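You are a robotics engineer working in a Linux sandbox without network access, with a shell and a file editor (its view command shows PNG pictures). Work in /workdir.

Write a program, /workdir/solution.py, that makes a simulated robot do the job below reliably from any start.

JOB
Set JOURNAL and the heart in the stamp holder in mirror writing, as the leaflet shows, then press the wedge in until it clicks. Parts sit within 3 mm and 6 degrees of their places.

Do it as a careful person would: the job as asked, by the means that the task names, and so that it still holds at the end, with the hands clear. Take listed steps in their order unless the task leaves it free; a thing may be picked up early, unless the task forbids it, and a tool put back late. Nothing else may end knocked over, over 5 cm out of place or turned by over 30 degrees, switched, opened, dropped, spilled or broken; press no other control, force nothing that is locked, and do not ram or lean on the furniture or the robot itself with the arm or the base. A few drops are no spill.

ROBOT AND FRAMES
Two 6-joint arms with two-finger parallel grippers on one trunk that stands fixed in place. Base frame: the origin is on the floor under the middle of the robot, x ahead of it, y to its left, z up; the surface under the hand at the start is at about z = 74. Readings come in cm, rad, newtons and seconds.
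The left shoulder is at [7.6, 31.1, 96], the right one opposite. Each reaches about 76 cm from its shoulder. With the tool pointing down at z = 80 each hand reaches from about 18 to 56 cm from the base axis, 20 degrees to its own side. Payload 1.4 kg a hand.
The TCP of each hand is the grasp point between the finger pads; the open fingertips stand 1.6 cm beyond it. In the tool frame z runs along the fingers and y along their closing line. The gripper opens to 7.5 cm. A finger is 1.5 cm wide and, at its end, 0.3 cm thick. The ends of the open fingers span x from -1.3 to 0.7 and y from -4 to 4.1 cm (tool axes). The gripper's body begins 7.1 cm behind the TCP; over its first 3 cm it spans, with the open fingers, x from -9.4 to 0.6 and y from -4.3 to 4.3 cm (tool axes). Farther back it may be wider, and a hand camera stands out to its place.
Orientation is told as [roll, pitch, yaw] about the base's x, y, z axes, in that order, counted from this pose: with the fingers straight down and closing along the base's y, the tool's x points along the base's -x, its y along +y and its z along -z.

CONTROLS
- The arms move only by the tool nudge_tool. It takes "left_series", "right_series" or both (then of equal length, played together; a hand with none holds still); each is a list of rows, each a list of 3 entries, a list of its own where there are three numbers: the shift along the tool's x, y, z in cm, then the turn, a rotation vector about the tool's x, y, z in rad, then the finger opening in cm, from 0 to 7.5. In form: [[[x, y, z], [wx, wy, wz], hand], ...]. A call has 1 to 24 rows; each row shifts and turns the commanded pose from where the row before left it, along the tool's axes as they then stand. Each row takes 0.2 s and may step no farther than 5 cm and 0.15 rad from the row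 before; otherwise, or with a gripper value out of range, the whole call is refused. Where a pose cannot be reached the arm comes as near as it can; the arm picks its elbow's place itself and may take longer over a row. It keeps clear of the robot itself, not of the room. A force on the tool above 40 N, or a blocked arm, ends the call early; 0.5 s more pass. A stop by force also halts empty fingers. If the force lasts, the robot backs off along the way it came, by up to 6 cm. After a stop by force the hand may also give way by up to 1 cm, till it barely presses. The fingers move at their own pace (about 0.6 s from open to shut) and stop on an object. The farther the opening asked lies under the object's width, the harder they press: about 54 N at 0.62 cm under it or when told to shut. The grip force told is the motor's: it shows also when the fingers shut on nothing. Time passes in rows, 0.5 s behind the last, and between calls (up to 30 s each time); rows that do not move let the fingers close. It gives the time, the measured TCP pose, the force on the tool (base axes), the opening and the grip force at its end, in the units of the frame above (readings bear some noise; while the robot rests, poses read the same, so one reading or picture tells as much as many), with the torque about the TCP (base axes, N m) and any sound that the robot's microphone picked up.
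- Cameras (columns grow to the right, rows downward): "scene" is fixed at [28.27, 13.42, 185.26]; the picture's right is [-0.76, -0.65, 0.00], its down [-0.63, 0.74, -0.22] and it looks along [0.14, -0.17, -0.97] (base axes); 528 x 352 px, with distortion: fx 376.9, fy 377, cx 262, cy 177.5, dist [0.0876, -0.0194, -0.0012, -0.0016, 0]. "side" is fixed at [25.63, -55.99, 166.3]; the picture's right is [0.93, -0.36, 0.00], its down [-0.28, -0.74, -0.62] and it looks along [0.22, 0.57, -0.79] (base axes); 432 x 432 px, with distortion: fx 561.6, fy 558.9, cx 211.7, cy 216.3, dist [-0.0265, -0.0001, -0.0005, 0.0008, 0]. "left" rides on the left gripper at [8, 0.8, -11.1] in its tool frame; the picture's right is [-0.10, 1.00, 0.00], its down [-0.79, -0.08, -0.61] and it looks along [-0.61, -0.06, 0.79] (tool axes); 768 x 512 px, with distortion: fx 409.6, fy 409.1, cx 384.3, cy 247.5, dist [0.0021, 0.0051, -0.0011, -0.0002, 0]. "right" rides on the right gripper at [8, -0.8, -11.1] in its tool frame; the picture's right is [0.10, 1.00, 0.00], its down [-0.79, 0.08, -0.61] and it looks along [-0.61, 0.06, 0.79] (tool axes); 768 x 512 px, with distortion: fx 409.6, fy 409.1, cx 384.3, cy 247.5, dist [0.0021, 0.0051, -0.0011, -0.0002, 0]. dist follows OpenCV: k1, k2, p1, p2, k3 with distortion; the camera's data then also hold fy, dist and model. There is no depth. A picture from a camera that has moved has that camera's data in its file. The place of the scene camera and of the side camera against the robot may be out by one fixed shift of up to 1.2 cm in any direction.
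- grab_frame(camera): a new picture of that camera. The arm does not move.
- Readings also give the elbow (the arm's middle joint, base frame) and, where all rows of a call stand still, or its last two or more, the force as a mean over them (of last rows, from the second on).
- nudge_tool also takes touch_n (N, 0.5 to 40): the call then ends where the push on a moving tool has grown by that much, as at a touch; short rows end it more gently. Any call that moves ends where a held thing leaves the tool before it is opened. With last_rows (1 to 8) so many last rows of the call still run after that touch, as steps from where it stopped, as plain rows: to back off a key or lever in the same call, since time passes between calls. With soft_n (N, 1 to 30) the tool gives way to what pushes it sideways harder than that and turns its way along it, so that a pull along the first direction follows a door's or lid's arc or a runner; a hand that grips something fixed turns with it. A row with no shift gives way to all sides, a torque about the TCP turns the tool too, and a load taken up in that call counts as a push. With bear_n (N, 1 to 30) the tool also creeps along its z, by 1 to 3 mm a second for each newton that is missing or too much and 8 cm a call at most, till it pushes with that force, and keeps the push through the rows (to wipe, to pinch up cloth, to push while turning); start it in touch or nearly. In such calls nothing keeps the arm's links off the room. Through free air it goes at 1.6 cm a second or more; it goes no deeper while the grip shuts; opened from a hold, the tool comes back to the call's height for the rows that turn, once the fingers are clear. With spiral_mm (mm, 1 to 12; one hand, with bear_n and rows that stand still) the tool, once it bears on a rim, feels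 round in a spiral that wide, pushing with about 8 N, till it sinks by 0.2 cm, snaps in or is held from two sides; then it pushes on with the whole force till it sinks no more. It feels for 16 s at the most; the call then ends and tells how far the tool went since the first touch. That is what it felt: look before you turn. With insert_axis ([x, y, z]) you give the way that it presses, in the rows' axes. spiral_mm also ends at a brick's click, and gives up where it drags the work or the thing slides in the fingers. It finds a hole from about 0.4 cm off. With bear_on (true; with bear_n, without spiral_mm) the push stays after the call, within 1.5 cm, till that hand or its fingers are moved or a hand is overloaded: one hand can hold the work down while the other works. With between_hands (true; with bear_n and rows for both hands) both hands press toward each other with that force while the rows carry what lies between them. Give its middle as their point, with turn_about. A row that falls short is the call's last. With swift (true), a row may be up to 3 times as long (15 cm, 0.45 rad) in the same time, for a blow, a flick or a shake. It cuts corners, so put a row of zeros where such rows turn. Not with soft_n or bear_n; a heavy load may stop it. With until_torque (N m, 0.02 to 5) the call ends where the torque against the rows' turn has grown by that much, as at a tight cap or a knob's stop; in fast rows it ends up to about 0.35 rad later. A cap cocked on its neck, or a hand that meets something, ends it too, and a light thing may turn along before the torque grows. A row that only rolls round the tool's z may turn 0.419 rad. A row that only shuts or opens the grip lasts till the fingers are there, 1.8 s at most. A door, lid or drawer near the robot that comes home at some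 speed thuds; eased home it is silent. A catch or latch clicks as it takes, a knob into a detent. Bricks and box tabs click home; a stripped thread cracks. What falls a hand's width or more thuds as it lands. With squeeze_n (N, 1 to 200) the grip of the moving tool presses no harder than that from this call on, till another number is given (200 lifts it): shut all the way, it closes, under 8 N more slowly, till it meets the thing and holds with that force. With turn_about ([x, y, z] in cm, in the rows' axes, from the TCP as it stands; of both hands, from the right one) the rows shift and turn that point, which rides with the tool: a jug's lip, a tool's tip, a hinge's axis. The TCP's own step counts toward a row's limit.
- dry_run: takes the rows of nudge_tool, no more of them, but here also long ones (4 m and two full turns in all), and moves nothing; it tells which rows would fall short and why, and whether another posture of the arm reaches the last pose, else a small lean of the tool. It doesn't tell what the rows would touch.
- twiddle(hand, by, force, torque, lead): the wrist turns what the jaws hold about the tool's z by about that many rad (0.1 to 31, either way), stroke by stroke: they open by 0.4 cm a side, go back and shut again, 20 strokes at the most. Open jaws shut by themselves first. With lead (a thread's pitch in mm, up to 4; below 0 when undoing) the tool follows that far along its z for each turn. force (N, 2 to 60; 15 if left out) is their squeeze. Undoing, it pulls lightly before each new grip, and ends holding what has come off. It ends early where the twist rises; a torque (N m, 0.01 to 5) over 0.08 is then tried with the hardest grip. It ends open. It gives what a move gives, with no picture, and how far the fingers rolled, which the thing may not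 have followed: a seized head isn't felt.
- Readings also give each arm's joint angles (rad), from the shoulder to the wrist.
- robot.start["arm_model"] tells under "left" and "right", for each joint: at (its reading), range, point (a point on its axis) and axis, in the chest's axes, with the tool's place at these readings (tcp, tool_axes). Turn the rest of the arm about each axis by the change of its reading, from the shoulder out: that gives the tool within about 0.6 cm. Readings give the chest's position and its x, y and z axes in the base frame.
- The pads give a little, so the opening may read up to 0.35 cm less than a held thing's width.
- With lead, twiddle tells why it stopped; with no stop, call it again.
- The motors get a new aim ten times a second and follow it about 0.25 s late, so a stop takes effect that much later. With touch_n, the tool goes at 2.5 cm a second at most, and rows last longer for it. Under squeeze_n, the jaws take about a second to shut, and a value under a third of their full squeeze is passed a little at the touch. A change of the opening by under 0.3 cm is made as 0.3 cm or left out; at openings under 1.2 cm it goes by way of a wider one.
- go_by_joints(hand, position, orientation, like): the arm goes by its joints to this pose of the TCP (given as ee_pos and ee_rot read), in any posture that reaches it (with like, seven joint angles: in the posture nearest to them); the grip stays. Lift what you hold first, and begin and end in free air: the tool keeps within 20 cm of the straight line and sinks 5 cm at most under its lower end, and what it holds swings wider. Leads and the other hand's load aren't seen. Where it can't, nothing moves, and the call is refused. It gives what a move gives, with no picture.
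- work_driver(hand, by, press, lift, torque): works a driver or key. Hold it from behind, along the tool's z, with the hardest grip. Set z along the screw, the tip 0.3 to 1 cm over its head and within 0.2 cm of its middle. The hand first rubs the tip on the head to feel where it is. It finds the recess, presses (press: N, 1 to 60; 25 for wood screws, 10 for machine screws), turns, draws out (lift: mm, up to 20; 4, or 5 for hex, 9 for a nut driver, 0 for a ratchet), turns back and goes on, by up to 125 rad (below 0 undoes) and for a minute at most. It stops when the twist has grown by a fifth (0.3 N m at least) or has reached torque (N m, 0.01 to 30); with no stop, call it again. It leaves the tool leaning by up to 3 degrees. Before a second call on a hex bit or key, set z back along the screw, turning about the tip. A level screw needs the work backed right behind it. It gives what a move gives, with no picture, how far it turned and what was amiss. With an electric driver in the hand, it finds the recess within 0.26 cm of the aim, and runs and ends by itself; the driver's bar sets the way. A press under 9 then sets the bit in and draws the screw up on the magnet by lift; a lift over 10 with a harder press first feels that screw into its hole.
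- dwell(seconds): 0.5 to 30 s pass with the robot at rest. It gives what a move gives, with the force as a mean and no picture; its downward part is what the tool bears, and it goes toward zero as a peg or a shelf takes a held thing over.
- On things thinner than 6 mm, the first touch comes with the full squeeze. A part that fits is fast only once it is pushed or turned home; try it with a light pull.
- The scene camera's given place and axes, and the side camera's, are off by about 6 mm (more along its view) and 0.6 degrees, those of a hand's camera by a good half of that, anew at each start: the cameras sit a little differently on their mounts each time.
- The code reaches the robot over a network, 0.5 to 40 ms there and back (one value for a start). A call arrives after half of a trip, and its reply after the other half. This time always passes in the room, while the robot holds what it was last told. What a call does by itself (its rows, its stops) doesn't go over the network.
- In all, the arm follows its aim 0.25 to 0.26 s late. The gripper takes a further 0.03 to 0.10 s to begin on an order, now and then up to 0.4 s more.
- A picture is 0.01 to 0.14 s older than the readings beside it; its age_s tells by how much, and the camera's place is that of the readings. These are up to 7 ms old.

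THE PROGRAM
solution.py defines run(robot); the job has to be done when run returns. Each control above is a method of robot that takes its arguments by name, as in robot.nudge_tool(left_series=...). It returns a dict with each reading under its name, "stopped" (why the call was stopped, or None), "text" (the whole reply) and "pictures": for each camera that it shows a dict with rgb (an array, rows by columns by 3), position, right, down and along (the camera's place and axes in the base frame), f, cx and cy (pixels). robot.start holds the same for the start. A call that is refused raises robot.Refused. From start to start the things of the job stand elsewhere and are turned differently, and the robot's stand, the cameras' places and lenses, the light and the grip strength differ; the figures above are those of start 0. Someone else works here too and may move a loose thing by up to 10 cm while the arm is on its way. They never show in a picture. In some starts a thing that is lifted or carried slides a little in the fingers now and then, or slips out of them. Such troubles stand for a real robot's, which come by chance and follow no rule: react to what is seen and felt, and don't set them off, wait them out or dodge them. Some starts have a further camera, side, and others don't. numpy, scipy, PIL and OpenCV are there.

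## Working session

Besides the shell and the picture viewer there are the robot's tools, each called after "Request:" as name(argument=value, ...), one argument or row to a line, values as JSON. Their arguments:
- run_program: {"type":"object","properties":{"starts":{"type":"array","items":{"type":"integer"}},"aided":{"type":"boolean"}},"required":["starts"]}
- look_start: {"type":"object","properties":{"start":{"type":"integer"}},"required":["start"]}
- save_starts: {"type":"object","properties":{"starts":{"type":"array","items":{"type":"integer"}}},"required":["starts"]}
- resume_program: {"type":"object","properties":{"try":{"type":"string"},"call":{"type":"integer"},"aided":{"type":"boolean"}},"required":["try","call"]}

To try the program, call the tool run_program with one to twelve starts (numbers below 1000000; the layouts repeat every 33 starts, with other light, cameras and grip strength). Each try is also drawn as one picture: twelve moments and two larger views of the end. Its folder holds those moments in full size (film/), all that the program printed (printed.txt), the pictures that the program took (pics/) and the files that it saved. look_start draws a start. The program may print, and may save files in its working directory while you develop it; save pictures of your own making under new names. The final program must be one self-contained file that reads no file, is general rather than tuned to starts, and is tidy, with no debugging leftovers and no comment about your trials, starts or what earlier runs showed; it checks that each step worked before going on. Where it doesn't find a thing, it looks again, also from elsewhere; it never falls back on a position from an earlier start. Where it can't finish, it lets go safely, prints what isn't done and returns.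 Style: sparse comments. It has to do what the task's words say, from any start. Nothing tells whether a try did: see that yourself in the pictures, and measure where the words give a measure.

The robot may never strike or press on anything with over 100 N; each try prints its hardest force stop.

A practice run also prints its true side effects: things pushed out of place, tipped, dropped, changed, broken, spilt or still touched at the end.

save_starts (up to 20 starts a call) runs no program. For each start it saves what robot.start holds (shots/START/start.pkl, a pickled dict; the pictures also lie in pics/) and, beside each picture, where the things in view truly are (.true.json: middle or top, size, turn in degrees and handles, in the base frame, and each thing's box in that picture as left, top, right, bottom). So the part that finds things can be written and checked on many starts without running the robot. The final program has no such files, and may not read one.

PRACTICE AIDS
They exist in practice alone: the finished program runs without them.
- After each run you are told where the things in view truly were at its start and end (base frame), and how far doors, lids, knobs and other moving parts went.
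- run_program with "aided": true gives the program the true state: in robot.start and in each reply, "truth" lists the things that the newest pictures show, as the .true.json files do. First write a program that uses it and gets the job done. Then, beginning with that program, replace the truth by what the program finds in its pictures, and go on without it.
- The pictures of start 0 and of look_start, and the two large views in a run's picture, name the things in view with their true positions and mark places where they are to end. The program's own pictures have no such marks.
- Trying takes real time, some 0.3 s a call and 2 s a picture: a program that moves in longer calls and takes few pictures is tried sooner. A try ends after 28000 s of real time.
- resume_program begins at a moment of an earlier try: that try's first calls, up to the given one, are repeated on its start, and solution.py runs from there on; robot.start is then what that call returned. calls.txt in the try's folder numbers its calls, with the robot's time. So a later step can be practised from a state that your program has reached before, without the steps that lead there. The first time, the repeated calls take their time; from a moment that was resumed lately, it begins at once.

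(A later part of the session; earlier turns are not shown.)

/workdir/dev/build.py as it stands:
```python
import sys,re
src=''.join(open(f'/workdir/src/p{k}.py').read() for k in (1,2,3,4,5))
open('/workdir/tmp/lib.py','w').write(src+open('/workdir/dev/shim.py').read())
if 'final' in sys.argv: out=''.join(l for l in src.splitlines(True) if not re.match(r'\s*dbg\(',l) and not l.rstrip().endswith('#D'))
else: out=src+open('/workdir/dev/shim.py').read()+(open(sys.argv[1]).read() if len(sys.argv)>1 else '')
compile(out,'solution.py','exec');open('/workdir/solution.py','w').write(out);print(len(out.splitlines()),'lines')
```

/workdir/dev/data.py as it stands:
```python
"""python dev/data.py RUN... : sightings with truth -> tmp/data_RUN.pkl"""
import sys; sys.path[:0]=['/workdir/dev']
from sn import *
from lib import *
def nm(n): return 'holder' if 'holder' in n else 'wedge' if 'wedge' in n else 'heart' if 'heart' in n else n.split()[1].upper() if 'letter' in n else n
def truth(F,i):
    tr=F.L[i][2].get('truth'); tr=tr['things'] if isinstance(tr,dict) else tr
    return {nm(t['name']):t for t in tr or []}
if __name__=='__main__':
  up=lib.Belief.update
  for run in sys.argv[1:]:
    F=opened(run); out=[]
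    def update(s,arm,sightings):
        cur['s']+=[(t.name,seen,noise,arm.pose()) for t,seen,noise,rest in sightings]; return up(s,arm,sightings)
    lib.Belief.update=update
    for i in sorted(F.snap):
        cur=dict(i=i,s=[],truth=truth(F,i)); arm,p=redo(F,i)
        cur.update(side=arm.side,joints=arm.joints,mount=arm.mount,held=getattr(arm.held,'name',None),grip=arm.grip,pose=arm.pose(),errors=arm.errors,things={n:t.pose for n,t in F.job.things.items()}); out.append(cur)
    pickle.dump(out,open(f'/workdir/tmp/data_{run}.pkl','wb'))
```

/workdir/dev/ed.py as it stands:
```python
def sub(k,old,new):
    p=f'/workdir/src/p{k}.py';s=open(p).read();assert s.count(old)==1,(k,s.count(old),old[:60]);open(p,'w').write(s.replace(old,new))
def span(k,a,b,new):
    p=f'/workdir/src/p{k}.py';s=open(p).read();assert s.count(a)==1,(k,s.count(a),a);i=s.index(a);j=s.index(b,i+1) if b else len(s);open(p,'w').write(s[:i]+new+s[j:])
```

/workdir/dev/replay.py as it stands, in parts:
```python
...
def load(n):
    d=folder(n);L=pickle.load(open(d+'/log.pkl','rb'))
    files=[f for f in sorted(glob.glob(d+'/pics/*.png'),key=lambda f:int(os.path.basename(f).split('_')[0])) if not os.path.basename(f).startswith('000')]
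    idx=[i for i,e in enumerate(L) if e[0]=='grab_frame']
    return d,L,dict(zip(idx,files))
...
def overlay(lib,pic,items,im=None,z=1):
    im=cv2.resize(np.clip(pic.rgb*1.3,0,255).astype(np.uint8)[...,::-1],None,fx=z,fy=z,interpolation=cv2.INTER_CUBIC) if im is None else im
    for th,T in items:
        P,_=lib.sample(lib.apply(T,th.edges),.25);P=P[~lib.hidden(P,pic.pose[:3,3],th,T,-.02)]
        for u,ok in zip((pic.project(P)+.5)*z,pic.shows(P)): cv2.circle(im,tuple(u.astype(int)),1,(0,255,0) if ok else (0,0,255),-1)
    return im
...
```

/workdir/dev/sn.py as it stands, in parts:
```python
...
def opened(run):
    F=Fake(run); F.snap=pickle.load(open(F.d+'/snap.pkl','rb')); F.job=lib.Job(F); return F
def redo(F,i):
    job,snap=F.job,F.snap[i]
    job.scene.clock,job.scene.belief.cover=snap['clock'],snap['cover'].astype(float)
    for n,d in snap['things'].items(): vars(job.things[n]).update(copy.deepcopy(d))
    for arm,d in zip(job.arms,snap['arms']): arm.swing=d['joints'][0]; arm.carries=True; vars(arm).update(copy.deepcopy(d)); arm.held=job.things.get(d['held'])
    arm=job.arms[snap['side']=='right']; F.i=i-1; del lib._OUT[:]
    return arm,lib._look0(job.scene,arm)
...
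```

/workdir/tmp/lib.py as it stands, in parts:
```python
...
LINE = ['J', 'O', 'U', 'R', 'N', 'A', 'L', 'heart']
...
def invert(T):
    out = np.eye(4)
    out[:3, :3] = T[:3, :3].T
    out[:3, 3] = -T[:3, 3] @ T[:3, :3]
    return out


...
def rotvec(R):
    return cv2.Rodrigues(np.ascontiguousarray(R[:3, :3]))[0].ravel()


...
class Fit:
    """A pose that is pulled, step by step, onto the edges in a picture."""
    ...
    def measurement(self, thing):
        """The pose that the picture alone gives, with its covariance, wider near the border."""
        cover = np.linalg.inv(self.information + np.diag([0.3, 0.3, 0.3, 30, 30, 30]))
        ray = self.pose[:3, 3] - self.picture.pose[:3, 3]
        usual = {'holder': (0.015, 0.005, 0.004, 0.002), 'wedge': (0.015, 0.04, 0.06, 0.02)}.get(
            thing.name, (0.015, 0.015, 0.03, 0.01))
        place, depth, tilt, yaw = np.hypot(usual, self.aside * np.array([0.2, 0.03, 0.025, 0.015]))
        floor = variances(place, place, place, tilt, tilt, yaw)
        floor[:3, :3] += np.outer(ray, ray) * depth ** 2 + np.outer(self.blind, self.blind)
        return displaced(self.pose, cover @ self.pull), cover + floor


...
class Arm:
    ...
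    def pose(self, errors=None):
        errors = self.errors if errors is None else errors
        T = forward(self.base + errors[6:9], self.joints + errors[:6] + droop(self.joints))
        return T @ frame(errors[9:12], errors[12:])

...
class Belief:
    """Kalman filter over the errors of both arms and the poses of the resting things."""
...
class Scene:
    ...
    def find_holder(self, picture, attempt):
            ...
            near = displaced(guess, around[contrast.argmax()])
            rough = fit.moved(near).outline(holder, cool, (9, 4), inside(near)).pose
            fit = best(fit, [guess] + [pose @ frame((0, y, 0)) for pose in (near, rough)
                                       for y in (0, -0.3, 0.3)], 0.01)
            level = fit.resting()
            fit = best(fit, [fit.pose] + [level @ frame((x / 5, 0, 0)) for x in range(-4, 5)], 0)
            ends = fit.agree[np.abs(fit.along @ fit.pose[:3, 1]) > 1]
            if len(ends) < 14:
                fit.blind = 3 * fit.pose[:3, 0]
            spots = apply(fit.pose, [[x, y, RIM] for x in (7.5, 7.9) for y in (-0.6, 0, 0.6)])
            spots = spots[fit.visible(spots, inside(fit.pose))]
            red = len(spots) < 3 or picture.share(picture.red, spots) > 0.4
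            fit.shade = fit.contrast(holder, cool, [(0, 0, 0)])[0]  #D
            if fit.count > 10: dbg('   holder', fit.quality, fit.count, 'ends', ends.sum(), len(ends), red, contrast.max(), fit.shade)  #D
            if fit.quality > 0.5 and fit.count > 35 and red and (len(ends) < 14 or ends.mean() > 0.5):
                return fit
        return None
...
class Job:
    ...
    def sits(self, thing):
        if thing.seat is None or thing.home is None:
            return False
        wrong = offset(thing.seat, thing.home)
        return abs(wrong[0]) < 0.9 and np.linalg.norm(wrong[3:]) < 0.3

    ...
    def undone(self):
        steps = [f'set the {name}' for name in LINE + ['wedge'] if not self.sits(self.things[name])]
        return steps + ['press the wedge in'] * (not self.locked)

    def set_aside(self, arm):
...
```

```bash
cd /workdir && cat > tmp/d1.py <<'E'
import sys; sys.path[:0]=['/workdir/dev','/workdir/tmp']
from sn import *
from lib import *
F=opened('030_start91')
e0=lib.Fit.edges
g=F.snap[293]['things']['holder']['pose']
def e(s,t,r,o=()):
    p0=s.pose; out=e0(s,t,r,o)
    if t.name=='holder': print((invert(g)@p0)[:3,3],'->',(invert(g)@s.pose)[:3,3],round(s.quality,2),s.count)
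    return out
lib.Fit.edges=e
arm,p=redo(F,293)
im=overlay(lib,p,[(F.job.holder,g)],z=1.3); cv2.imwrite('tmp/a.png',im)
print(arm.errors, F.snap[283]['arms'][0]['errors'])
E
python tmp/d1.py 2>&1 | tail -22; grep -e SURP -e 'look left' runs/030_start91/dbg.txt | tail -12 | cut -c1-120
```

```text
[0. 0. 0.] -> [0.09 0.14 0.01] 0.53 207
[-0.28  0.28 -0.  ] -> [-0.15  0.07  0.56] 0.66 206
[-0.28 -0.02 -0.  ] -> [-0.37  0.14 -0.04] 0.59 204
[-0.28  0.58 -0.  ] -> [-0.27  0.53  0.25] 0.21 215
[-0.34  0.3  -0.06] -> [-0.15  0.07  0.57] 0.65 206
[-0.34  0.   -0.06] -> [-0.37  0.14 -0.04] 0.59 204
[-0.35  0.6  -0.05] -> [-0.04  0.32  0.91] 0.25 212
[-0.15  0.07  0.56] -> [-0.03  0.05  0.91] 0.73 207
[-0.95  0.07 -0.  ] -> [-0.85  0.07  0.6 ] 0.52 198
[-0.75  0.07 -0.  ] -> [-0.63  0.07  0.7 ] 0.5 187
[-0.55  0.07 -0.  ] -> [-0.97  0.04  0.92] 0.59 220
[-0.35  0.07 -0.  ] -> [-0.04  0.05  0.88] 0.66 205
[-0.15  0.07 -0.  ] -> [-0.23  0.05  0.9 ] 0.6 214
[ 0.05  0.07 -0.  ] -> [0.21 0.06 0.84] 0.62 212
[ 0.25  0.08 -0.  ] -> [-0.01  0.05  0.87] 0.64 213
[ 0.45  0.08 -0.  ] -> [-0.01  0.05  0.89] 0.62 221
[ 0.65  0.08 -0.  ] -> [0.94 0.06 0.87] 0.58 217
[-0.03 -0.01  0.02 -0.03  0.07 -0.02 -0.68 -0.12  0.4  -0.01  0.    0.03  0.   -0.    0.  ] [-0.03 -0.02  0.01 -0.05  0.07 -0.04 -0.65 -0.11 -0.05 -0.   -0.    0.01 -0.    0.   -0.  ]
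207    SURPRISE [('holder', 31)]
207  look left ho0.7 J@6.49,-0.02 O@4.99,-0.06 U@3.35,-0.04 R@1.71,-0.02 N@0.04,0.05 A@-1.93,0.03 w [-0.   -0.    0.01]
209  look left ho0.8 E0.7 L0.9 J@6.29,-0.00 O@4.78,-0.05 U@3.18,-0.09 R@1.58,-0.04 N@-0.06,-0.03 w [-0.02 -0.02 -0.01]
213  look left ho0.8  w [ 0.01 -0.   -0.01]
215  look left ho0.7  w [ 0.   -0.    0.02]
218  look left ho0.8  w [ 0.02 -0.02  0.02]
230    SURPRISE [('holder', 36)]
230  look left ho0.7 J@6.52,0.02 O@5.02,-0.05 U@3.34,-0.03 R@1.70,-0.05 N@0.03,-0.03 A@-1.64,-0.01 L@-3.26,-0.03 w [-0. 
245    SURPRISE [('holder', 32)]
283    SURPRISE [('holder', 32)]
283  look left ho0.7 J@6.47,0.06 O@5.00,-0.05 U@3.38,-0.01 R@1.77,0.03 N@0.11,0.03 A@-1.54,0.02 L@-3.00,0.01 heart@-4.50
293  look left ho0.7  w [-0.    0.    0.02]
```

View /workdir/tmp/a.png

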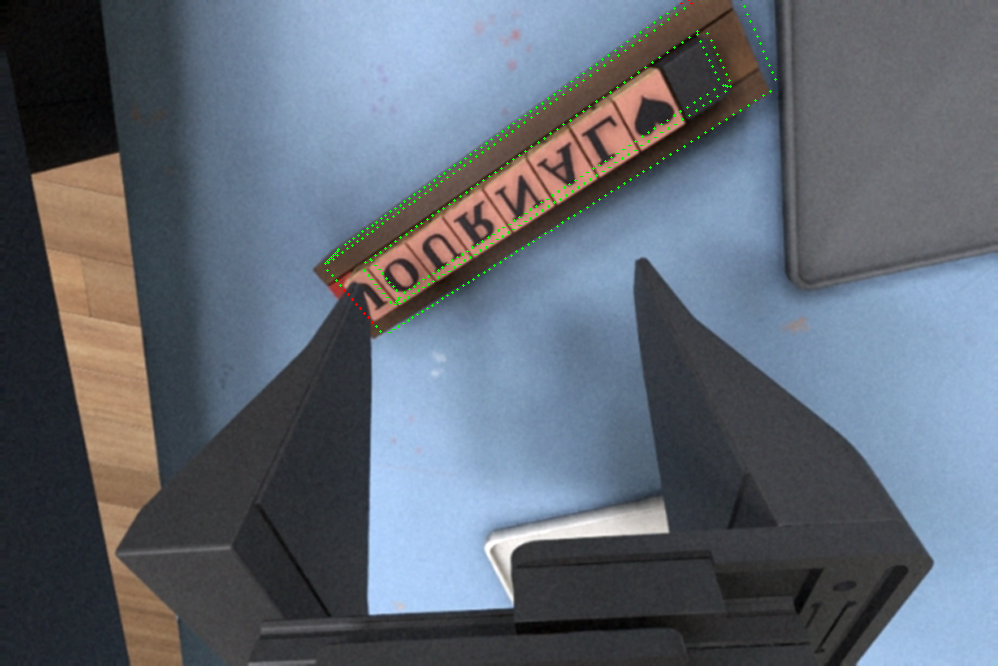

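```bash
cd /workdir && cat tmp/f2.py | head -30; cat > tmp/d2.py <<'E'
import sys; sys.path[:0]=['/workdir/dev','/workdir/tmp']
from sn import *
from lib import *
run=sys.argv[1]; F=opened(run)
up=lib.Belief.update
def u(s,arm,sg):
    for t,seen,noise,rest in sg:
        if t.name=='holder' and t.pose is not None:
            T=arm.pose()@seen; o=invert(t.pose)@T
            print(i,arm.side[0],'held',getattr(arm.held,'name','-'),'raw',o[:3,3],rotvec(o)*57,'sd',np.sqrt(np.diag(noise))[:3],'q',arm.joints,'e',arm.errors[:9]*np.r_[[57]*6,1,1,1])
    return up(s,arm,sg)
lib.Belief.update=u
for i in sorted(F.snap):
    if F.snap[i]['side']==sys.argv[2] and i>int(sys.argv[3]): redo(F,i)
print(F.job.arms[0].mount, F.job.arms[0].calibrated)
E
python tmp/d2.py 030_start91 left 60 2>&1 | tail -40 | cut -c1-230
```

```text
import sys; sys.path[:0]=['/workdir/dev']
from sn import *
from data import truth
from lib import *
ims=[]
for a in sys.argv[1:]:
    r,i=a.split(':'); F=opened(r); i=int(i)
    poses=[]
    up=lib.Belief.update
    def update(s,arm,sightings):
        poses.extend((t,seen) for t,seen,noise,rest in sightings); return up(s,arm,sightings)
    lib.Belief.update=update
    arm,p=redo(F,i); lib.Belief.update=up
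    for t,seen in poses:
        if t.name!='holder': continue
        T=arm.pose()@seen; z=3
        im=overlay(lib,p,[(t,T)],z=z); u=p.project(t.middle(T)).astype(int)
        im=cv2.getRectSubPix(im,(260*z,200*z),(float(u[0]*z),float(u[1]*z))); cv2.putText(im,f'{i} {t.name} {F.job.scene.note[t].quality:.2f}',(4,14),0,.5,(0,0,0)); ims.append(im)
while len(ims)%2: ims.append(ims[0]*0)
cv2.imwrite('/workdir/tmp/a.png',np.vstack([np.hstack(ims[i:i+2]) for i in range(0,len(ims),2)]))
156 l held - raw [-0.12  0.27  0.06] [ 0.39  1.49 -0.12] sd [0.08 0.15 0.22] q [-0.6   0.8   1.24  1.14 -0.05  0.5 ] e [-1.2  -0.63  0.19 -1.39  2.21 -1.18 -0.59  0.15 -0.33]
162 l held N raw [-0.04  0.13  0.09] [ 0.67  1.37 -0.11] sd [0.11 0.21 0.19] q [-0.57  0.88  1.4   0.89 -0.04  0.53] e [-1.13 -0.57  0.22 -1.43  2.07 -1.   -0.61  0.16 -0.25]
164 l held N raw [-0.05 -0.01  0.16] [ 0.29  1.09 -0.19] sd [0.06 0.06 0.12] q [-0.88  0.6   1.73  0.85  0.02  1.43] e [-1.11 -0.49  0.24 -1.47  2.07 -0.95 -0.61  0.17 -0.15]
168 l held N raw [-0.08  0.02  0.12] [0.62 0.71 0.21] sd [2.03 2.2  0.16] q [-0.94  0.65  1.71  0.83  0.02  1.38] e [-1.09 -0.64  0.31 -1.4   1.86 -0.89 -0.57  0.17 -0.26]
177 l held - raw [ 1.35  0.02 -0.66] [-0.57  1.87 -0.66] sd [2.06 2.17 0.21] q [-0.99  0.58  1.6   1.    0.01  1.32] e [-1.06 -0.64  0.3  -1.31  1.73 -0.83 -0.54  0.17 -0.3 ]
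184 l held - raw [ 5.18  0.08 -0.22] [ 1.68 -3.29  0.59] sd [0.04 0.05 0.13] q [-0.92  0.71  1.43  1.15  0.14  1.01] e [-0.99 -0.6   0.06 -1.34  1.74 -1.05 -0.57  0.25 -0.25]
186 l held - raw [ 0.71 -0.3  -0.67] [-1.92 -0.64  0.11] sd [0.17 0.32 0.32] q [-0.41  0.74  1.35  1.05 -0.07  0.69] e [-1.   -0.41  0.33  0.06  4.07 -1.08 -0.58  0.24  0.02]
190 l held A raw [ 0.57  0.25 -0.54] [-0.77 -0.68  0.15] sd [0.2  0.43 0.28] q [-0.38  0.83  1.51  0.82 -0.06  0.72] e [-1.47 -0.34  0.15 -0.56  3.47 -1.5  -0.45 -0.17  0.1 ]
192 l held A raw [ 0.09  0.07 -0.01] [ 0.43 -0.67  0.26] sd [0.06 0.06 0.12] q [-0.87  0.59  1.73  0.83 -0.04  1.45] e [-1.4  -0.37  0.31 -0.77  3.33 -1.36 -0.48 -0.12  0.18]
195 l held A raw [ 0.06  0.05 -0.01] [ 0.16 -0.48  0.08] sd [0.06 0.05 0.1 ] q [-0.87  0.62  1.77  0.76 -0.05  1.45] e [-1.45 -0.32  0.3  -0.7   3.47 -1.44 -0.46 -0.15  0.21]
207 l held - raw [ 0.18 -0.23 -0.  ] [-3.09 -0.39 -0.07] sd [0.05 0.05 0.13] q [-0.92  0.54  1.66  0.96 -0.04  1.4 ] e [-1.47 -0.29  0.33 -0.71  3.56 -1.49 -0.46 -0.15  0.24]
209 l held - raw [-0.27 -0.04 -0.77] [ 1.18  0.45 -0.03] sd [0.05 0.17 0.18] q [-0.5   0.6   1.59  1.   -0.07  0.6 ] e [-1.49 -0.6   0.08 -2.24  4.26 -1.55 -0.49 -0.14 -0.04]
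213 l held L raw [ 0.52  0.31 -0.38] [ 0.75 -0.42 -0.37] sd [2.04 2.22 0.23] q [-0.49  0.72  1.72  0.72 -0.06  0.61] e [-1.66 -0.92  0.87 -1.4   3.53 -1.92 -0.66 -0.1   0.11]
215 l held L raw [0.14 0.04 0.13] [ 0.2  -0.27  0.13] sd [0.06 0.06 0.11] q [-0.86  0.6   1.73  0.84 -0.06  1.46] e [-1.64 -0.85  0.96 -1.5   3.53 -1.85 -0.65 -0.12  0.23]
218 l held L raw [0.04 0.07 0.09] [ 0.5  -0.48  0.12] sd [0.06 0.06 0.1 ] q [-0.82  0.63  1.77  0.78 -0.06  1.49] e [-1.67 -0.84  0.94 -1.43  3.57 -1.91 -0.62 -0.13  0.19]
230 l held - raw [ 0.01  0.08 -0.09] [-3.36 -0.07 -1.9 ] sd [0.06 0.05 0.14] q [-0.88  0.56  1.63  0.98 -0.06  1.43] e [-1.71 -0.76  0.9  -1.35  3.64 -1.95 -0.59 -0.14  0.2 ]
283 l held - raw [ 0.49  1.68 -0.48] [ 2.65 -1.61 -0.66] sd [0.05 0.11 0.16] q [-0.68  0.75  1.48  0.99 -0.06  0.1 ] e [-1.72 -1.11  0.53 -3.06  4.05 -2.   -0.65 -0.11 -0.05]
293 l held - raw [-0.02  0.05  0.92] [0.91 2.18 0.48] sd [2.1  2.14 0.2 ] q [-0.93  1.01  1.    1.36 -0.03  0.35] e [-1.74 -1.17  0.84 -1.29  5.27 -2.05 -0.63 -0.13  0.41]
[[ -0.1   -0.79  -0.61   8.3 ]
 [  1.    -0.08  -0.05   0.79]
 [ -0.    -0.61   0.79 -10.65]
 [  0.     0.     0.     1.  ]] True
```

```bash
cd /workdir && cat > tmp/e1.py <<'E'
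import sys; sys.path[:0]=['/workdir/dev']
from ed import *
sub(2,"""        cover = np.linalg.inv(self.information + np.diag([0.3, 0.3, 0.3, 30, 30, 30]))
""","""        pinned = np.r_[self.blind, 0, 0, 0] * 3
        cover = np.linalg.inv(self.information + np.diag([0.3, 0.3, 0.3, 30, 30, 30])
                              + np.outer(pinned, pinned))
""")
sub(4,"fit.blind = 3 * fit.pose[:3, 0]","fit.blind = fit.pose[:3, 0] * (3, 3, 0)")
sub(5,"""        steps = [f'set the {name}' for name in LINE + ['wedge'] if not self.sits(self.things[name])]
        return steps + ['press the wedge in'] * (not self.locked)
""","""        pieces = LINE + ['wedge'] * (not self.locked)
        steps = [f'set the {name}' for name in pieces if not self.sits(self.things[name])]
        return steps + ['press the wedge in'] * (not self.locked)
""")
E
python tmp/e1.py; python dev/build.py; sed -i "s/    for n,d in snap\['things'\].items(): vars(job.things\[n\]).update(copy.deepcopy(d))/    job.scene.wedged=snap.get('wedged',False)\n&/" dev/sn.py; python dev/sn.py 1 2 030_start91:177 030_start91:293 2>&1 | tail | cut -c1-200; python - <<'E'
import pickle,numpy as np
L=pickle.load(open('/workdir/runs/030_start81/log.pkl','rb'))
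for i in (29,31,38,40):
    r=L[i][2]; print(i,L[i][0],r.get('time_s'),r.get('right_ee_pos'),r.get('right_opening'), [l for l in r['text'].split('\n') if 'heard' in l])
E
```

```text
1717 lines
177    holder 0.71 211 ends 11 11 True 71.43 72.81
177  look left ho0.7  w [ 0.    0.   -0.06]
293    holder 0.72 206 ends 13 13 True 76.38 72.36
293    wedge top 1.00
293  look left ho0.7 wedge@-6.18,0.00 w [-0.01  0.    0.03]
29 nudge_tool 56.4 [45.04, -4.18, 76.95] 3.52 []
31 nudge_tool 58.5 [44.16, -3.66, 81.71] 0.0 []
38 nudge_tool 67.7 [45.86, -4.12, 77.05] 3.52 []
40 nudge_tool 70.8 [39.54, -0.94, 81.24] 0.0 []
```

Request:
run_program(
  starts=[82,83,84,86,89,90,92,93,94,95,96,97],
  aided=true,
)

```text
start 82: the program ran to its end; ended at 474 s after 289 calls; force stops 0; side effects: none; picture: runs/033_start82/film.png
truly, at the start (base frame, cm): stamp holder middle [48.0, -6.3, 75.0], turned 97.0 degrees; letter j block middle [42.7, 10.9, 75.6], turned -113.0 degrees; letter o block middle [37.2, 13.3, 75.6], turned -113.0 degrees; letter u block middle [49.2, -26.0, 75.6], turned -100.0 degrees; letter r block middle [55.1, -27.1, 75.6], turned -100.0 degrees; letter n block middle [39.4, 18.3, 75.6], turned -113.0 degrees; letter a block middle [47.1, 21.0, 75.6], turned -113.0 degrees; letter l block middle [41.6, 23.4, 75.6], turned -113.0 degrees; heart block middle [48.2, -31.4, 75.6], turned -100.0 degrees; locking wedge middle [47.3, -36.9, 75.5], turned -100.0 degrees; letter e block middle [44.9, 15.9, 75.6], turned -113.0 degrees; grey type tray middle [42.1, 17.1, 74.4], turned -113.0 degrees; letter t block middle [53.2, -37.9, 75.6], turned -100.0 degrees; white type tray middle [51.2, -32.0, 74.4], turned -100.0 degrees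; letter s block middle [54.1, -32.5, 75.6], turned -100.0 degrees
truly, at the end (base frame, cm): stamp holder middle [28.8, -3.5, 75.0], turned -91.0 degrees; letter j block middle [28.8, -9.9, 76.2], turned -91.0 degrees; letter o block middle [28.8, -8.4, 76.2], turned -90.0 degrees; letter u block middle [28.8, -6.8, 76.2], turned -90.0 degrees; letter r block middle [28.8, -5.1, 76.2], turned -90.0 degrees; letter n block middle [28.8, -3.5, 76.2], turned -90.0 degrees; letter a block middle [28.8, -1.9, 76.2], turned -90.0 degrees; letter l block middle [28.9, -0.4, 76.2], turned -90.0 degrees; heart block middle [28.9, 1.1, 76.2], turned -90.0 degrees; locking wedge middle [28.9, 2.7, 76.1], turned 89.0 degrees; letter t block middle [53.2, -37.9, 75.6], turned -100.0 degrees; white type tray middle [51.2, -32.0, 74.4], turned -100.0 degrees; letter s block middle [54.1, -32.5, 75.6], turned -100.0 degrees; grey type tray middle [42.1, 17.1, 74.4], turned -113.0 degrees; letter e block middle [44.9, 15.9, 75.6], turned -113.0 degrees
done
calls 290 real 320

start 83: the program ran to its end; ended at 441 s after 296 calls; force stops 0; side effects: none; picture: runs/033_start83/film.png
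truly, at the start (base frame, cm): stamp holder middle [44.9, 0.1, 75.0], turned 33.0 degrees; letter j block middle [50.3, 16.0, 75.6], turned -119.0 degrees; letter o block middle [45.1, 18.9, 75.6], turned -119.0 degrees; letter u block middle [35.8, -24.0, 75.6], turned -62.0 degrees; letter r block middle [41.1, -21.2, 75.6], turned -62.0 degrees; letter n block middle [47.7, 23.7, 75.6], turned -119.0 degrees; letter a block middle [55.7, 25.5, 75.6], turned -119.0 degrees; letter l block middle [50.4, 28.5, 75.6], turned -119.0 degrees; heart block middle [38.4, -28.9, 75.6], turned -62.0 degrees; locking wedge middle [41.0, -33.7, 75.5], turned -62.0 degrees; grey type tray middle [50.4, 22.2, 74.4], turned -119.0 degrees; letter s block middle [43.7, -26.1, 75.6], turned -62.0 degrees; letter e block middle [53.0, 20.8, 75.6], turned -119.0 degrees; white type tray middle [41.1, -27.5, 74.4], turned -62.0 degrees; letter t block middle [46.3, -30.9, 75.6], turned -62.0 degrees
truly, at the end (base frame, cm): stamp holder middle [30.5, -1.9, 75.0], turned -89.0 degrees; letter j block middle [30.6, -8.3, 76.2], turned -89.0 degrees; letter o block middle [30.6, -6.8, 76.2], turned -89.0 degrees; letter u block middle [30.6, -5.1, 76.2], turned -89.0 degrees; letter r block middle [30.5, -3.5, 76.2], turned -88.0 degrees; letter n block middle [30.5, -1.8, 76.2], turned -88.0 degrees; letter a block middle [30.5, -0.2, 76.2], turned -88.0 degrees; letter l block middle [30.4, 1.3, 76.2], turned -88.0 degrees; heart block middle [30.4, 2.8, 76.2], turned -88.0 degrees; locking wedge middle [30.3, 4.4, 76.1], turned 91.0 degrees; white type tray middle [41.1, -27.5, 74.4], turned -62.0 degrees; letter t block middle [46.3, -30.9, 75.6], turned -62.0 degrees;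 letter s block middle [43.7, -26.1, 75.6], turned -62.0 degrees; grey type tray middle [50.4, 22.2, 74.4], turned -119.0 degrees; letter e block middle [53.0, 20.8, 75.6], turned -119.0 degrees
done
calls 297 real 318

start 84: the program ran to its end; ended at 249 s after 134 calls; force stops 0; side effects: none; picture: runs/033_start84/film.png
truly, at the start (base frame, cm): stamp holder middle [52.8, 1.1, 75.0], turned -24.0 degrees; letter j block middle [38.4, 17.6, 75.6], turned -130.0 degrees; letter o block middle [33.7, 21.5, 75.6], turned -130.0 degrees; letter u block middle [50.9, -23.9, 75.6], turned -57.0 degrees; letter r block middle [56.0, -20.7, 75.6], turned -57.0 degrees; letter n block middle [37.3, 25.7, 75.6], turned -130.0 degrees; letter a block middle [45.4, 26.1, 75.6], turned -130.0 degrees; letter l block middle [40.8, 29.9, 75.6], turned -130.0 degrees; heart block middle [53.9, -28.5, 75.6], turned -57.0 degrees; locking wedge middle [56.9, -33.2, 75.5], turned -57.0 degrees; letter e block middle [41.9, 21.8, 75.6], turned -130.0 degrees; grey type tray middle [39.6, 23.8, 74.4], turned -130.0 degrees
truly, at the end (base frame, cm): stamp holder middle [29.6, 1.1, 75.0], turned -90.0 degrees; letter j block middle [29.6, -5.3, 76.2], turned -90.0 degrees; letter o block middle [29.6, -3.7, 76.2], turned -91.0 degrees; letter u block middle [24.1, -41.8, 75.3], turned 150.0 degrees; letter r block middle [56.0, -20.7, 75.6], turned -57.0 degrees; letter n block middle [37.3, 25.7, 75.6], turned -130.0 degrees; letter a block middle [45.4, 26.1, 75.6], turned -130.0 degrees; letter l block middle [40.8, 29.9, 75.6], turned -130.0 degrees; heart block middle [53.9, -28.5, 75.6], turned -57.0 degrees; locking wedge middle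 [56.9, -33.2, 75.5], turned -57.0 degrees; grey type tray middle [39.6, 23.8, 74.4], turned -130.0 degrees; letter e block middle [41.9, 21.8, 75.6], turned -130.0 degrees; white type tray middle [56.5, -26.9, 74.4], turned -57.0 degrees
stopped: the U does not go into the slot
not done: set the U, set the R, set the N, set the A, set the L, set the heart, set the wedge, press the wedge in
calls 135 real 178

start 86: the program ran to its end; ended at 466 s after 312 calls; force stops 0; side effects: none; picture: runs/033_start86/film.png
truly, at the start (base frame, cm): stamp holder middle [57.5, 2.6, 75.0], turned -148.0 degrees; letter j block middle [57.9, 18.5, 75.6], turned -116.0 degrees; letter o block middle [52.5, 21.1, 75.6], turned -116.0 degrees; letter u block middle [49.7, -20.4, 75.6], turned -99.0 degrees; letter r block middle [55.6, -21.4, 75.6], turned -99.0 degrees; letter n block middle [54.9, 26.1, 75.6], turned -116.0 degrees; letter a block middle [62.7, 28.4, 75.6], turned -116.0 degrees; letter l block middle [57.3, 31.0, 75.6], turned -116.0 degrees; heart block middle [48.8, -25.9, 75.6], turned -99.0 degrees; locking wedge middle [48.0, -31.3, 75.5], turned -99.0 degrees; white type tray middle [51.8, -26.3, 74.4], turned -99.0 degrees; letter s block middle [54.8, -26.8, 75.6], turned -99.0 degrees; letter t block middle [53.9, -32.2, 75.6], turned -99.0 degrees; grey type tray middle [57.6, 24.8, 74.4], turned -116.0 degrees
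truly, at the end (base frame, cm): stamp holder middle [31.1, -1.1, 75.0], turned -89.0 degrees; letter j block middle [31.2, -7.4, 76.2], turned -89.0 degrees; letter o block middle [31.2, -6.0, 76.2], turned -89.0 degrees; letter u block middle [31.1, -4.3, 76.2], turned -89.0 degrees; letter r block middle [31.1, -2.7, 76.2], turned -89.0 degrees; letter n block middle [31.0, -1.0, 76.2], turned -89.0 degrees; letter a block middle [31.0, 0.6, 76.2], turned -89.0 degrees; letter l block middle [31.0, 2.1, 76.2], turned -89.0 degrees; heart block middle [30.9, 3.6, 76.2], turned -89.0 degrees; locking wedge middle [30.9, 5.2, 76.1], turned 91.0 degrees; letter t block middle [53.9, -32.2, 75.6], turned -99.0 degrees; white type tray middle [51.8, -26.3, 74.4], turned -99.0 degrees; letter s block middle [54.8, -26.8, 75.6], turned -99.0 degrees; grey type tray middle [57.6, 24.8, 74.4], turned -116.0 degrees
done
calls 313 real 322

start 89: the program ran to its end; ended at 420 s after 281 calls; force stops 0; side effects: none; picture: runs/033_start89/film.png
truly, at the start (base frame, cm): stamp holder middle [40.6, 0.0, 75.0], turned 21.0 degrees; letter j block middle [48.6, 19.5, 75.6], turned -78.0 degrees; letter o block middle [42.7, 18.3, 75.6], turned -78.0 degrees; letter u block middle [46.3, -22.3, 75.6], turned -77.0 degrees; letter r block middle [52.2, -20.9, 75.6], turned -77.0 degrees; letter n block middle [41.6, 23.7, 75.6], turned -78.0 degrees; letter a block middle [46.4, 30.3, 75.6], turned -78.0 degrees; letter l block middle [40.5, 29.1, 75.6], turned -78.0 degrees; heart block middle [47.6, -27.6, 75.6], turned -77.0 degrees; locking wedge middle [48.9, -33.0, 75.5], turned -77.0 degrees; grey type tray middle [44.5, 24.3, 74.4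], turned -78.0 degrees; letter e block middle [47.5, 24.9, 75.6], turned -78.0 degrees; white type tray middle [50.5, -26.9, 74.4], turned -77.0 degrees; letter t block middle [54.7, -31.6, 75.6], turned -77.0 degrees; letter s block middle [53.4, -26.2, 75.6], turned -77.0 degrees
truly, at the end (base frame, cm): stamp holder middle [31.8, -0.8, 75.0], turned -90.0 degrees; letter j block middle [31.8, -7.2, 76.2], turned -89.0 degrees; letter o block middle [31.9, -5.7, 76.2], turned -89.0 degrees; letter u block middle [31.8, -4.1, 76.2], turned -89.0 degrees; letter r block middle [31.8, -2.4, 76.2], turned -89.0 degrees; letter n block middle [31.8, -0.8, 76.2], turned -89.0 degrees; letter a block middle [31.8, 0.9, 76.2], turned -89.0 degrees; letter l block middle [31.8, 2.4, 76.2], turned -89.0 degrees; heart block middle [31.8, 3.9, 76.2], turned -89.0 degrees; locking wedge middle [31.8, 5.4, 76.1], turned 90.0 degrees; grey type tray middle [44.5, 24.3, 74.4], turned -78.0 degrees; letter e block middle [47.5, 24.9, 75.6], turned -78.0 degrees; white type tray middle [50.5, -26.9, 74.4], turned -77.0 degrees; letter t block middle [54.7, -31.6, 75.6], turned -77.0 degrees; letter s block middle [53.4, -26.2, 75.6], turned -77.0 degrees
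done
calls 282 real 295

start 90: the program ran to its end; ended at 544 s after 386 calls; force stops 0; side effects: none; picture: runs/033_start90/film.png
truly, at the start (base frame, cm): stamp holder middle [68.2, -3.9, 75.0], turned -98.0 degrees; letter j block middle [55.8, 9.2, 75.6], turned -102.0 degrees; letter o block middle [49.9, 10.4, 75.6], turned -102.0 degrees; letter u block middle [57.9, -22.3, 75.6], turned -117.0 degrees; letter r block middle [63.3, -25.0, 75.6], turned -117.0 degrees; letter n block middle [51.0, 15.8, 75.6], turned -102.0 degrees; letter a block middle [58.0, 19.9, 75.6], turned -102.0 degrees; letter l block middle [52.1, 21.1, 75.6], turned -102.0 degrees; heart block middle [55.5, -27.3, 75.6], turned -117.0 degrees; locking wedge middle [53.0, -32.2, 75.5], turned -117.0 degrees; letter t block middle [58.4, -34.9, 75.6], turned -117.0 degrees; white type tray middle [58.1, -28.6, 74.4], turned -117.0 degrees
truly, at the end (base frame, cm): stamp holder middle [30.0, -1.5, 75.0], turned -90.0 degrees; letter j block middle [30.1, -7.9, 76.2], turned -90.0 degrees; letter o block middle [30.1, -6.4, 76.2], turned -90.0 degrees; letter u block middle [30.1, -4.8, 76.2], turned -90.0 degrees; letter r block middle [30.0, -3.2, 76.2], turned -90.0 degrees; letter n block middle [30.0, -1.5, 76.2], turned -90.0 degrees; letter a block middle [30.0, 0.1, 76.2], turned -90.0 degrees; letter l block middle [30.0, 1.7, 76.2], turned -90.0 degrees; heart block middle [30.0, 3.4, 76.2], turned -90.0 degrees; locking wedge middle [37.1, 6.0, 75.1], turned -46.0 degrees; letter t block middle [58.4, -34.9, 75.6], turned -117.0 degrees; white type tray middle [58.1, -28.6, 74.4], turned -117.0 degrees; letter s block middle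 [60.8, -29.9, 75.6], turned -117.0 degrees
stopped: the wedge does not go into the slot
not done: set the wedge, press the wedge in
calls 387 real 405

start 92: the program ran to its end; ended at 422 s after 289 calls; force stops 0; side effects: none; picture: runs/033_start92/film.png
truly, at the start (base frame, cm): stamp holder middle [55.5, -4.0, 75.0], turned 82.0 degrees; letter j block middle [49.4, 14.5, 75.6], turned -106.0 degrees; letter o block middle [43.7, 16.1, 75.6], turned -106.0 degrees; letter u block middle [47.8, -24.5, 75.6], turned -108.0 degrees; letter r block middle [53.6, -26.4, 75.6], turned -108.0 degrees; letter n block middle [45.2, 21.4, 75.6], turned -106.0 degrees; letter a block middle [52.4, 25.1, 75.6], turned -106.0 degrees; letter l block middle [46.7, 26.7, 75.6], turned -106.0 degrees; heart block middle [46.2, -29.8, 75.6], turned -108.0 degrees; locking wedge middle [44.5, -35.0, 75.5], turned -108.0 degrees; letter t block middle [50.2, -36.8, 75.6], turned -108.0 degrees; grey type tray middle [48.0, 20.6, 74.4], turned -106.0 degrees; white type tray middle [49.0, -30.7, 74.4], turned -108.0 degrees; letter s block middle [51.9, -31.6, 75.6], turned -108.0 degrees; letter e block middle [50.9, 19.8, 75.6], turned -106.0 degrees
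truly, at the end (base frame, cm): stamp holder middle [29.6, -1.5, 75.0], turned -91.0 degrees; letter j block middle [29.5, -7.9, 76.2], turned -91.0 degrees; letter o block middle [29.5, -6.4, 76.2], turned -91.0 degrees; letter u block middle [29.5, -4.7, 76.2], turned -91.0 degrees; letter r block middle [29.6, -3.1, 76.2], turned -91.0 degrees; letter n block middle [29.6, -1.5, 76.2], turned -91.0 degrees; letter a block middle [29.6, 0.2, 76.2], turned -91.0 degrees; letter l block middle [29.6, 1.7, 76.2], turned -91.0 degrees; heart block middle [29.6, 3.1, 76.2], turned -91.0 degrees; locking wedge middle [29.7, 4.7, 76.1], turned 89.0 degrees; letter t block middle [50.2, -36.8, 75.6], turned -108.0 degrees; white type tray middle [49.0, -30.7, 74.4], turned -108.0 degrees; letter s block middle [51.9, -31.6, 75.6], turned -108.0 degrees; grey type tray middle [48.0, 20.6, 74.4], turned -106.0 degrees; letter e block middle [50.9, 19.8, 75.6], turned -106.0 degrees
done
calls 290 real 298

start 93: the program ran to its end; ended at 441 s after 303 calls; force stops 0; side effects: none; picture: runs/033_start93/film.png
truly, at the start (base frame, cm): stamp holder middle [60.5, -5.1, 75.0], turned 70.0 degrees; letter j block middle [53.9, 21.6, 75.6], turned -101.0 degrees; letter o block middle [48.1, 22.8, 75.6], turned -101.0 degrees; letter u block middle [39.6, -6.3, 75.6], turned -111.0 degrees; letter r block middle [45.2, -8.5, 75.6], turned -111.0 degrees; letter n block middle [49.1, 28.1, 75.6], turned -101.0 degrees; letter a block middle [56.1, 32.4, 75.6], turned -101.0 degrees; letter l block middle [50.2, 33.5, 75.6], turned -101.0 degrees; heart block middle [37.6, -11.4, 75.6], turned -111.0 degrees; locking wedge middle [35.6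, -16.6, 75.5], turned -111.0 degrees; white type tray middle [40.4, -12.5, 74.4], turned -111.0 degrees; letter s block middle [43.2, -13.6, 75.6], turned -111.0 degrees; letter t block middle [41.2, -18.7, 75.6], turned -111.0 degrees; grey type tray middle [52.1, 27.6, 74.4], turned -101.0 degrees; letter e block middle [55.0, 27.0, 75.6], turned -101.0 degrees
truly, at the end (base frame, cm): stamp holder middle [30.3, -2.1, 75.0], turned -91.0 degrees; letter j block middle [30.2, -8.5, 76.2], turned -91.0 degrees; letter o block middle [30.2, -7.0, 76.2], turned -91.0 degrees; letter u block middle [30.2, -5.3, 76.2], turned -91.0 degrees; letter r block middle [30.2, -3.7, 76.2], turned -91.0 degrees; letter n block middle [30.3, -2.1, 76.2], turned -91.0 degrees; letter a block middle [30.3, -0.4, 76.2], turned -91.0 degrees; letter l block middle [30.3, 1.1, 76.2], turned -91.0 degrees; heart block middle [30.3, 2.5, 76.2], turned -91.0 degrees; locking wedge middle [30.3, 4.1, 76.1], turned -91.0 degrees; letter t block middle [41.2, -18.7, 75.6], turned -111.0 degrees; grey type tray middle [52.1, 27.6, 74.4], turned -101.0 degrees; letter e block middle [55.0, 27.0, 75.6], turned -101.0 degrees; letter s block middle [43.2, -13.6, 75.6], turned -111.0 degrees; white type tray middle [40.4, -12.5, 74.4], turned -111.0 degrees
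done
calls 304 real 309

start 94: the program ran to its end; ended at 37 s after 17 calls; force stops 0; side effects: none; picture: runs/033_start94/film.png
truly, at the start (base frame, cm): stamp holder middle [71.0, -23.8, 75.0], turned -85.0 degrees; letter j block middle [47.9, 3.3, 75.6], turned -108.0 degrees; letter o block middle [42.1, 5.1, 75.6], turned -108.0 degrees; letter u block middle [45.5, -27.6, 75.6], turned -76.0 degrees; letter r block middle [51.3, -26.2, 75.6], turned -76.0 degrees; letter n block middle [43.8, 10.4, 75.6], turned -108.0 degrees; letter a block middle [51.3, 13.7, 75.6], turned -108.0 degrees; letter l block middle [45.5, 15.6, 75.6], turned -108.0 degrees; heart block middle [46.8, -33.0, 75.6], turned -76.0 degrees; locking wedge middle [48.1, -38.3, 75.5], turned -76.0 degrees; white type tray middle [49.7, -32.3, 74.4], turned -76.0 degrees; letter s block middle [52.6, -31.5, 75.6], turned -76.0 degrees; letter t block middle [54.0, -36.9, 75.6], turned -76.0 degrees; letter e block middle [49.6, 8.5, 75.6], turned -108.0 degrees; grey type tray middle [46.7, 9.4, 74.4], turned -108.0 degrees
truly, at the end (base frame, cm): stamp holder middle [71.0, -23.8, 75.0], turned -85.0 degrees; letter j block middle [47.9, 3.3, 75.6], turned -108.0 degrees; letter o block middle [42.1, 5.1, 75.6], turned -108.0 degrees; letter u block middle [45.5, -27.6, 75.6], turned -76.0 degrees; letter r block middle [51.3, -26.2, 75.6], turned -76.0 degrees; letter n block middle [43.8, 10.4, 75.6], turned -108.0 degrees; letter a block middle [51.3, 13.7, 75.6], turned -108.0 degrees; letter l block middle [45.5, 15.6, 75.6], turned -108.0 degrees; heart block middle [46.8, -33.0, 75.6], turned -76.0 degrees; locking wedge middle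 [48.1, -38.3, 75.5], turned -76.0 degrees; white type tray middle [49.7, -32.3, 74.4], turned -76.0 degrees; letter t block middle [54.0, -36.9, 75.6], turned -76.0 degrees; letter s block middle [52.6, -31.5, 75.6], turned -76.0 degrees
stopped: cannot get hold of the holder
not done: set the J, set the O, set the U, set the R, set the N, set the A, set the L, set the heart, set the wedge, press the wedge in
calls 18 real 22

start 95: the program ran to its end; ended at 406 s after 270 calls; force stops 0; side effects: none; picture: runs/033_start95/film.png
truly, at the start (base frame, cm): stamp holder middle [48.0, 3.1, 75.0], turned -177.0 degrees; letter j block middle [45.0, 16.7, 75.6], turned -109.0 degrees; letter o block middle [39.4, 18.7, 75.6], turned -109.0 degrees; letter u block middle [41.5, -22.9, 75.6], turned -81.0 degrees; letter r block middle [47.4, -22.0, 75.6], turned -81.0 degrees; letter n block middle [41.2, 23.9, 75.6], turned -109.0 degrees; letter a block middle [48.7, 27.1, 75.6], turned -109.0 degrees; letter l block middle [43.0, 29.1, 75.6], turned -109.0 degrees; heart block middle [42.4, -28.4, 75.6], turned -81.0 degrees; locking wedge middle [43.3, -33.8, 75.5], turned -81.0 degrees; white type tray middle [45.4, -27.9, 74.4], turned -81.0 degrees; letter s block middle [48.3, -27.4, 75.6], turned -81.0 degrees; letter t block middle [49.2, -32.8, 75.6], turned -81.0 degrees; grey type tray middle [44.0, 22.9, 74.4], turned -109.0 degrees; letter e block middle [46.9, 21.9, 75.6], turned -109.0 degrees
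truly, at the end (base frame, cm): stamp holder middle [31.1, -0.9, 75.0], turned -90.0 degrees; letter j block middle [31.0, -7.2, 76.2], turned -90.0 degrees; letter o block middle [31.1, -5.8, 76.2], turned -90.0 degrees; letter u block middle [31.0, -4.1, 76.2], turned -90.0 degrees; letter r block middle [31.0, -2.5, 76.2], turned -90.0 degrees; letter n block middle [31.1, -0.8, 76.2], turned -90.0 degrees; letter a block middle [31.1, 0.8, 76.2], turned -90.0 degrees; letter l block middle [31.1, 2.3, 76.2], turned -90.0 degrees; heart block middle [31.1, 3.8, 76.2], turned -90.0 degrees; locking wedge middle [31.1, 5.4, 76.1], turned 89.0 degrees; letter t block middle [49.2, -32.8, 75.6], turned -81.0 degrees; white type tray middle [45.4, -27.9, 74.4], turned -81.0 degrees; letter s block middle [48.3, -27.4, 75.6], turned -81.0 degrees; grey type tray middle [44.0, 22.9, 74.4], turned -109.0 degrees; letter e block middle [46.9, 21.9, 75.6], turned -109.0 degrees
done
calls 271 real 290

start 96: the program ran to its end; ended at 411 s after 279 calls; force stops 0; side effects: none; picture: runs/033_start96/film.png
truly, at the start (base frame, cm): stamp holder middle [64.6, -17.6, 75.0], turned 75.0 degrees; letter j block middle [46.5, 2.4, 75.6], turned -99.0 degrees; letter o block middle [40.6, 3.4, 75.6], turned -99.0 degrees; letter u block middle [43.4, -17.8, 75.6], turned -112.0 degrees; letter r block middle [49.0, -20.0, 75.6], turned -112.0 degrees; letter n block middle [41.4, 8.8, 75.6], turned -99.0 degrees; letter a block middle [48.2, 13.3, 75.6], turned -99.0 degrees; letter l block middle [42.3, 14.2, 75.6], turned -99.0 degrees; heart block middle [41.4, -22.9, 75.6], turned -112.0 degrees; locking wedge middle [39.3, -28.0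, 75.5], turned -112.0 degrees; letter t block middle [44.9, -30.2, 75.6], turned -112.0 degrees; white type tray middle [44.2, -24.0, 74.4], turned -112.0 degrees; letter s block middle [46.9, -25.1, 75.6], turned -112.0 degrees; letter e block middle [47.4, 7.8, 75.6], turned -99.0 degrees; grey type tray middle [44.4, 8.3, 74.4], turned -99.0 degrees
truly, at the end (base frame, cm): stamp holder middle [32.3, -3.6, 75.0], turned -91.0 degrees; letter j block middle [32.2, -10.0, 76.2], turned -91.0 degrees; letter o block middle [32.3, -8.5, 76.2], turned -91.0 degrees; letter u block middle [32.3, -6.8, 76.2], turned -91.0 degrees; letter r block middle [32.3, -5.2, 76.2], turned -91.0 degrees; letter n block middle [32.3, -3.6, 76.2], turned -91.0 degrees; letter a block middle [32.4, -1.9, 76.2], turned -91.0 degrees; letter l block middle [32.4, -0.4, 76.2], turned -90.0 degrees; heart block middle [32.4, 1.1, 76.2], turned -90.0 degrees; locking wedge middle [32.4, 2.6, 76.1], turned -91.0 degrees; letter t block middle [44.9, -30.2, 75.6], turned -112.0 degrees; white type tray middle [44.2, -24.0, 74.4], turned -112.0 degrees; letter s block middle [46.9, -25.1, 75.6], turned -112.0 degrees
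done
calls 280 real 297

start 97: the program ran to its end; ended at 463 s after 316 calls; force stops 0; side effects: none; picture: runs/033_start97/film.png
truly, at the start (base frame, cm): stamp holder middle [58.4, -2.5, 75.0], turned -86.0 degrees; letter j block middle [54.9, 12.6, 75.6], turned -87.0 degrees; letter o block middle [48.9, 12.3, 75.6], turned -87.0 degrees; letter u block middle [51.6, -18.5, 75.6], turned -127.0 degrees; letter r block middle [56.4, -22.1, 75.6], turned -127.0 degrees; letter n block middle [48.6, 17.8, 75.6], turned -87.0 degrees; letter a block middle [54.3, 23.6, 75.6], turned -87.0 degrees; letter l block middle [48.3, 23.3, 75.6], turned -87.0 degrees; heart block middle [48.3, -22.9, 75.6], turned -127.0 degrees; locking wedge middle [45.0, -27.3, 75.5], turned -127.0 degrees; letter t block middle [49.8, -30.9, 75.6], turned -127.0 degrees; letter s block middle [53.1, -26.5, 75.6], turned -127.0 degrees; white type tray middle [50.7, -24.7, 74.4], turned -127.0 degrees; grey type tray middle [51.6, 17.9, 74.4], turned -87.0 degrees; letter e block middle [54.6, 18.1, 75.6], turned -87.0 degrees
truly, at the end (base frame, cm): stamp holder middle [32.0, -1.0, 75.0], turned -89.0 degrees; letter j block middle [32.1, -7.2, 76.2], turned -89.0 degrees; letter o block middle [32.1, -5.8, 76.2], turned -89.0 degrees; letter u block middle [32.0, -4.1, 76.2], turned -89.0 degrees; letter r block middle [32.0, -2.5, 76.2], turned -89.0 degrees; letter n block middle [32.0, -0.8, 76.2], turned -89.0 degrees; letter a block middle [32.0, 0.8, 76.2], turned -89.0 degrees; letter l block middle [31.9, 2.3, 76.2], turned -89.0 degrees; heart block middle [31.9, 3.8, 76.2], turned -89.0 degrees; locking wedge middle [31.8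, 5.3, 76.1], turned -88.0 degrees; letter t block middle [49.8, -30.9, 75.6], turned -127.0 degrees; white type tray middle [50.7, -24.7, 74.4], turned -127.0 degrees; letter s block middle [53.1, -26.5, 75.6], turned -127.0 degrees; grey type tray middle [51.6, 17.9, 74.4], turned -87.0 degrees; letter e block middle [54.6, 18.1, 75.6], turned -87.0 degrees
done
calls 317 real 330
```

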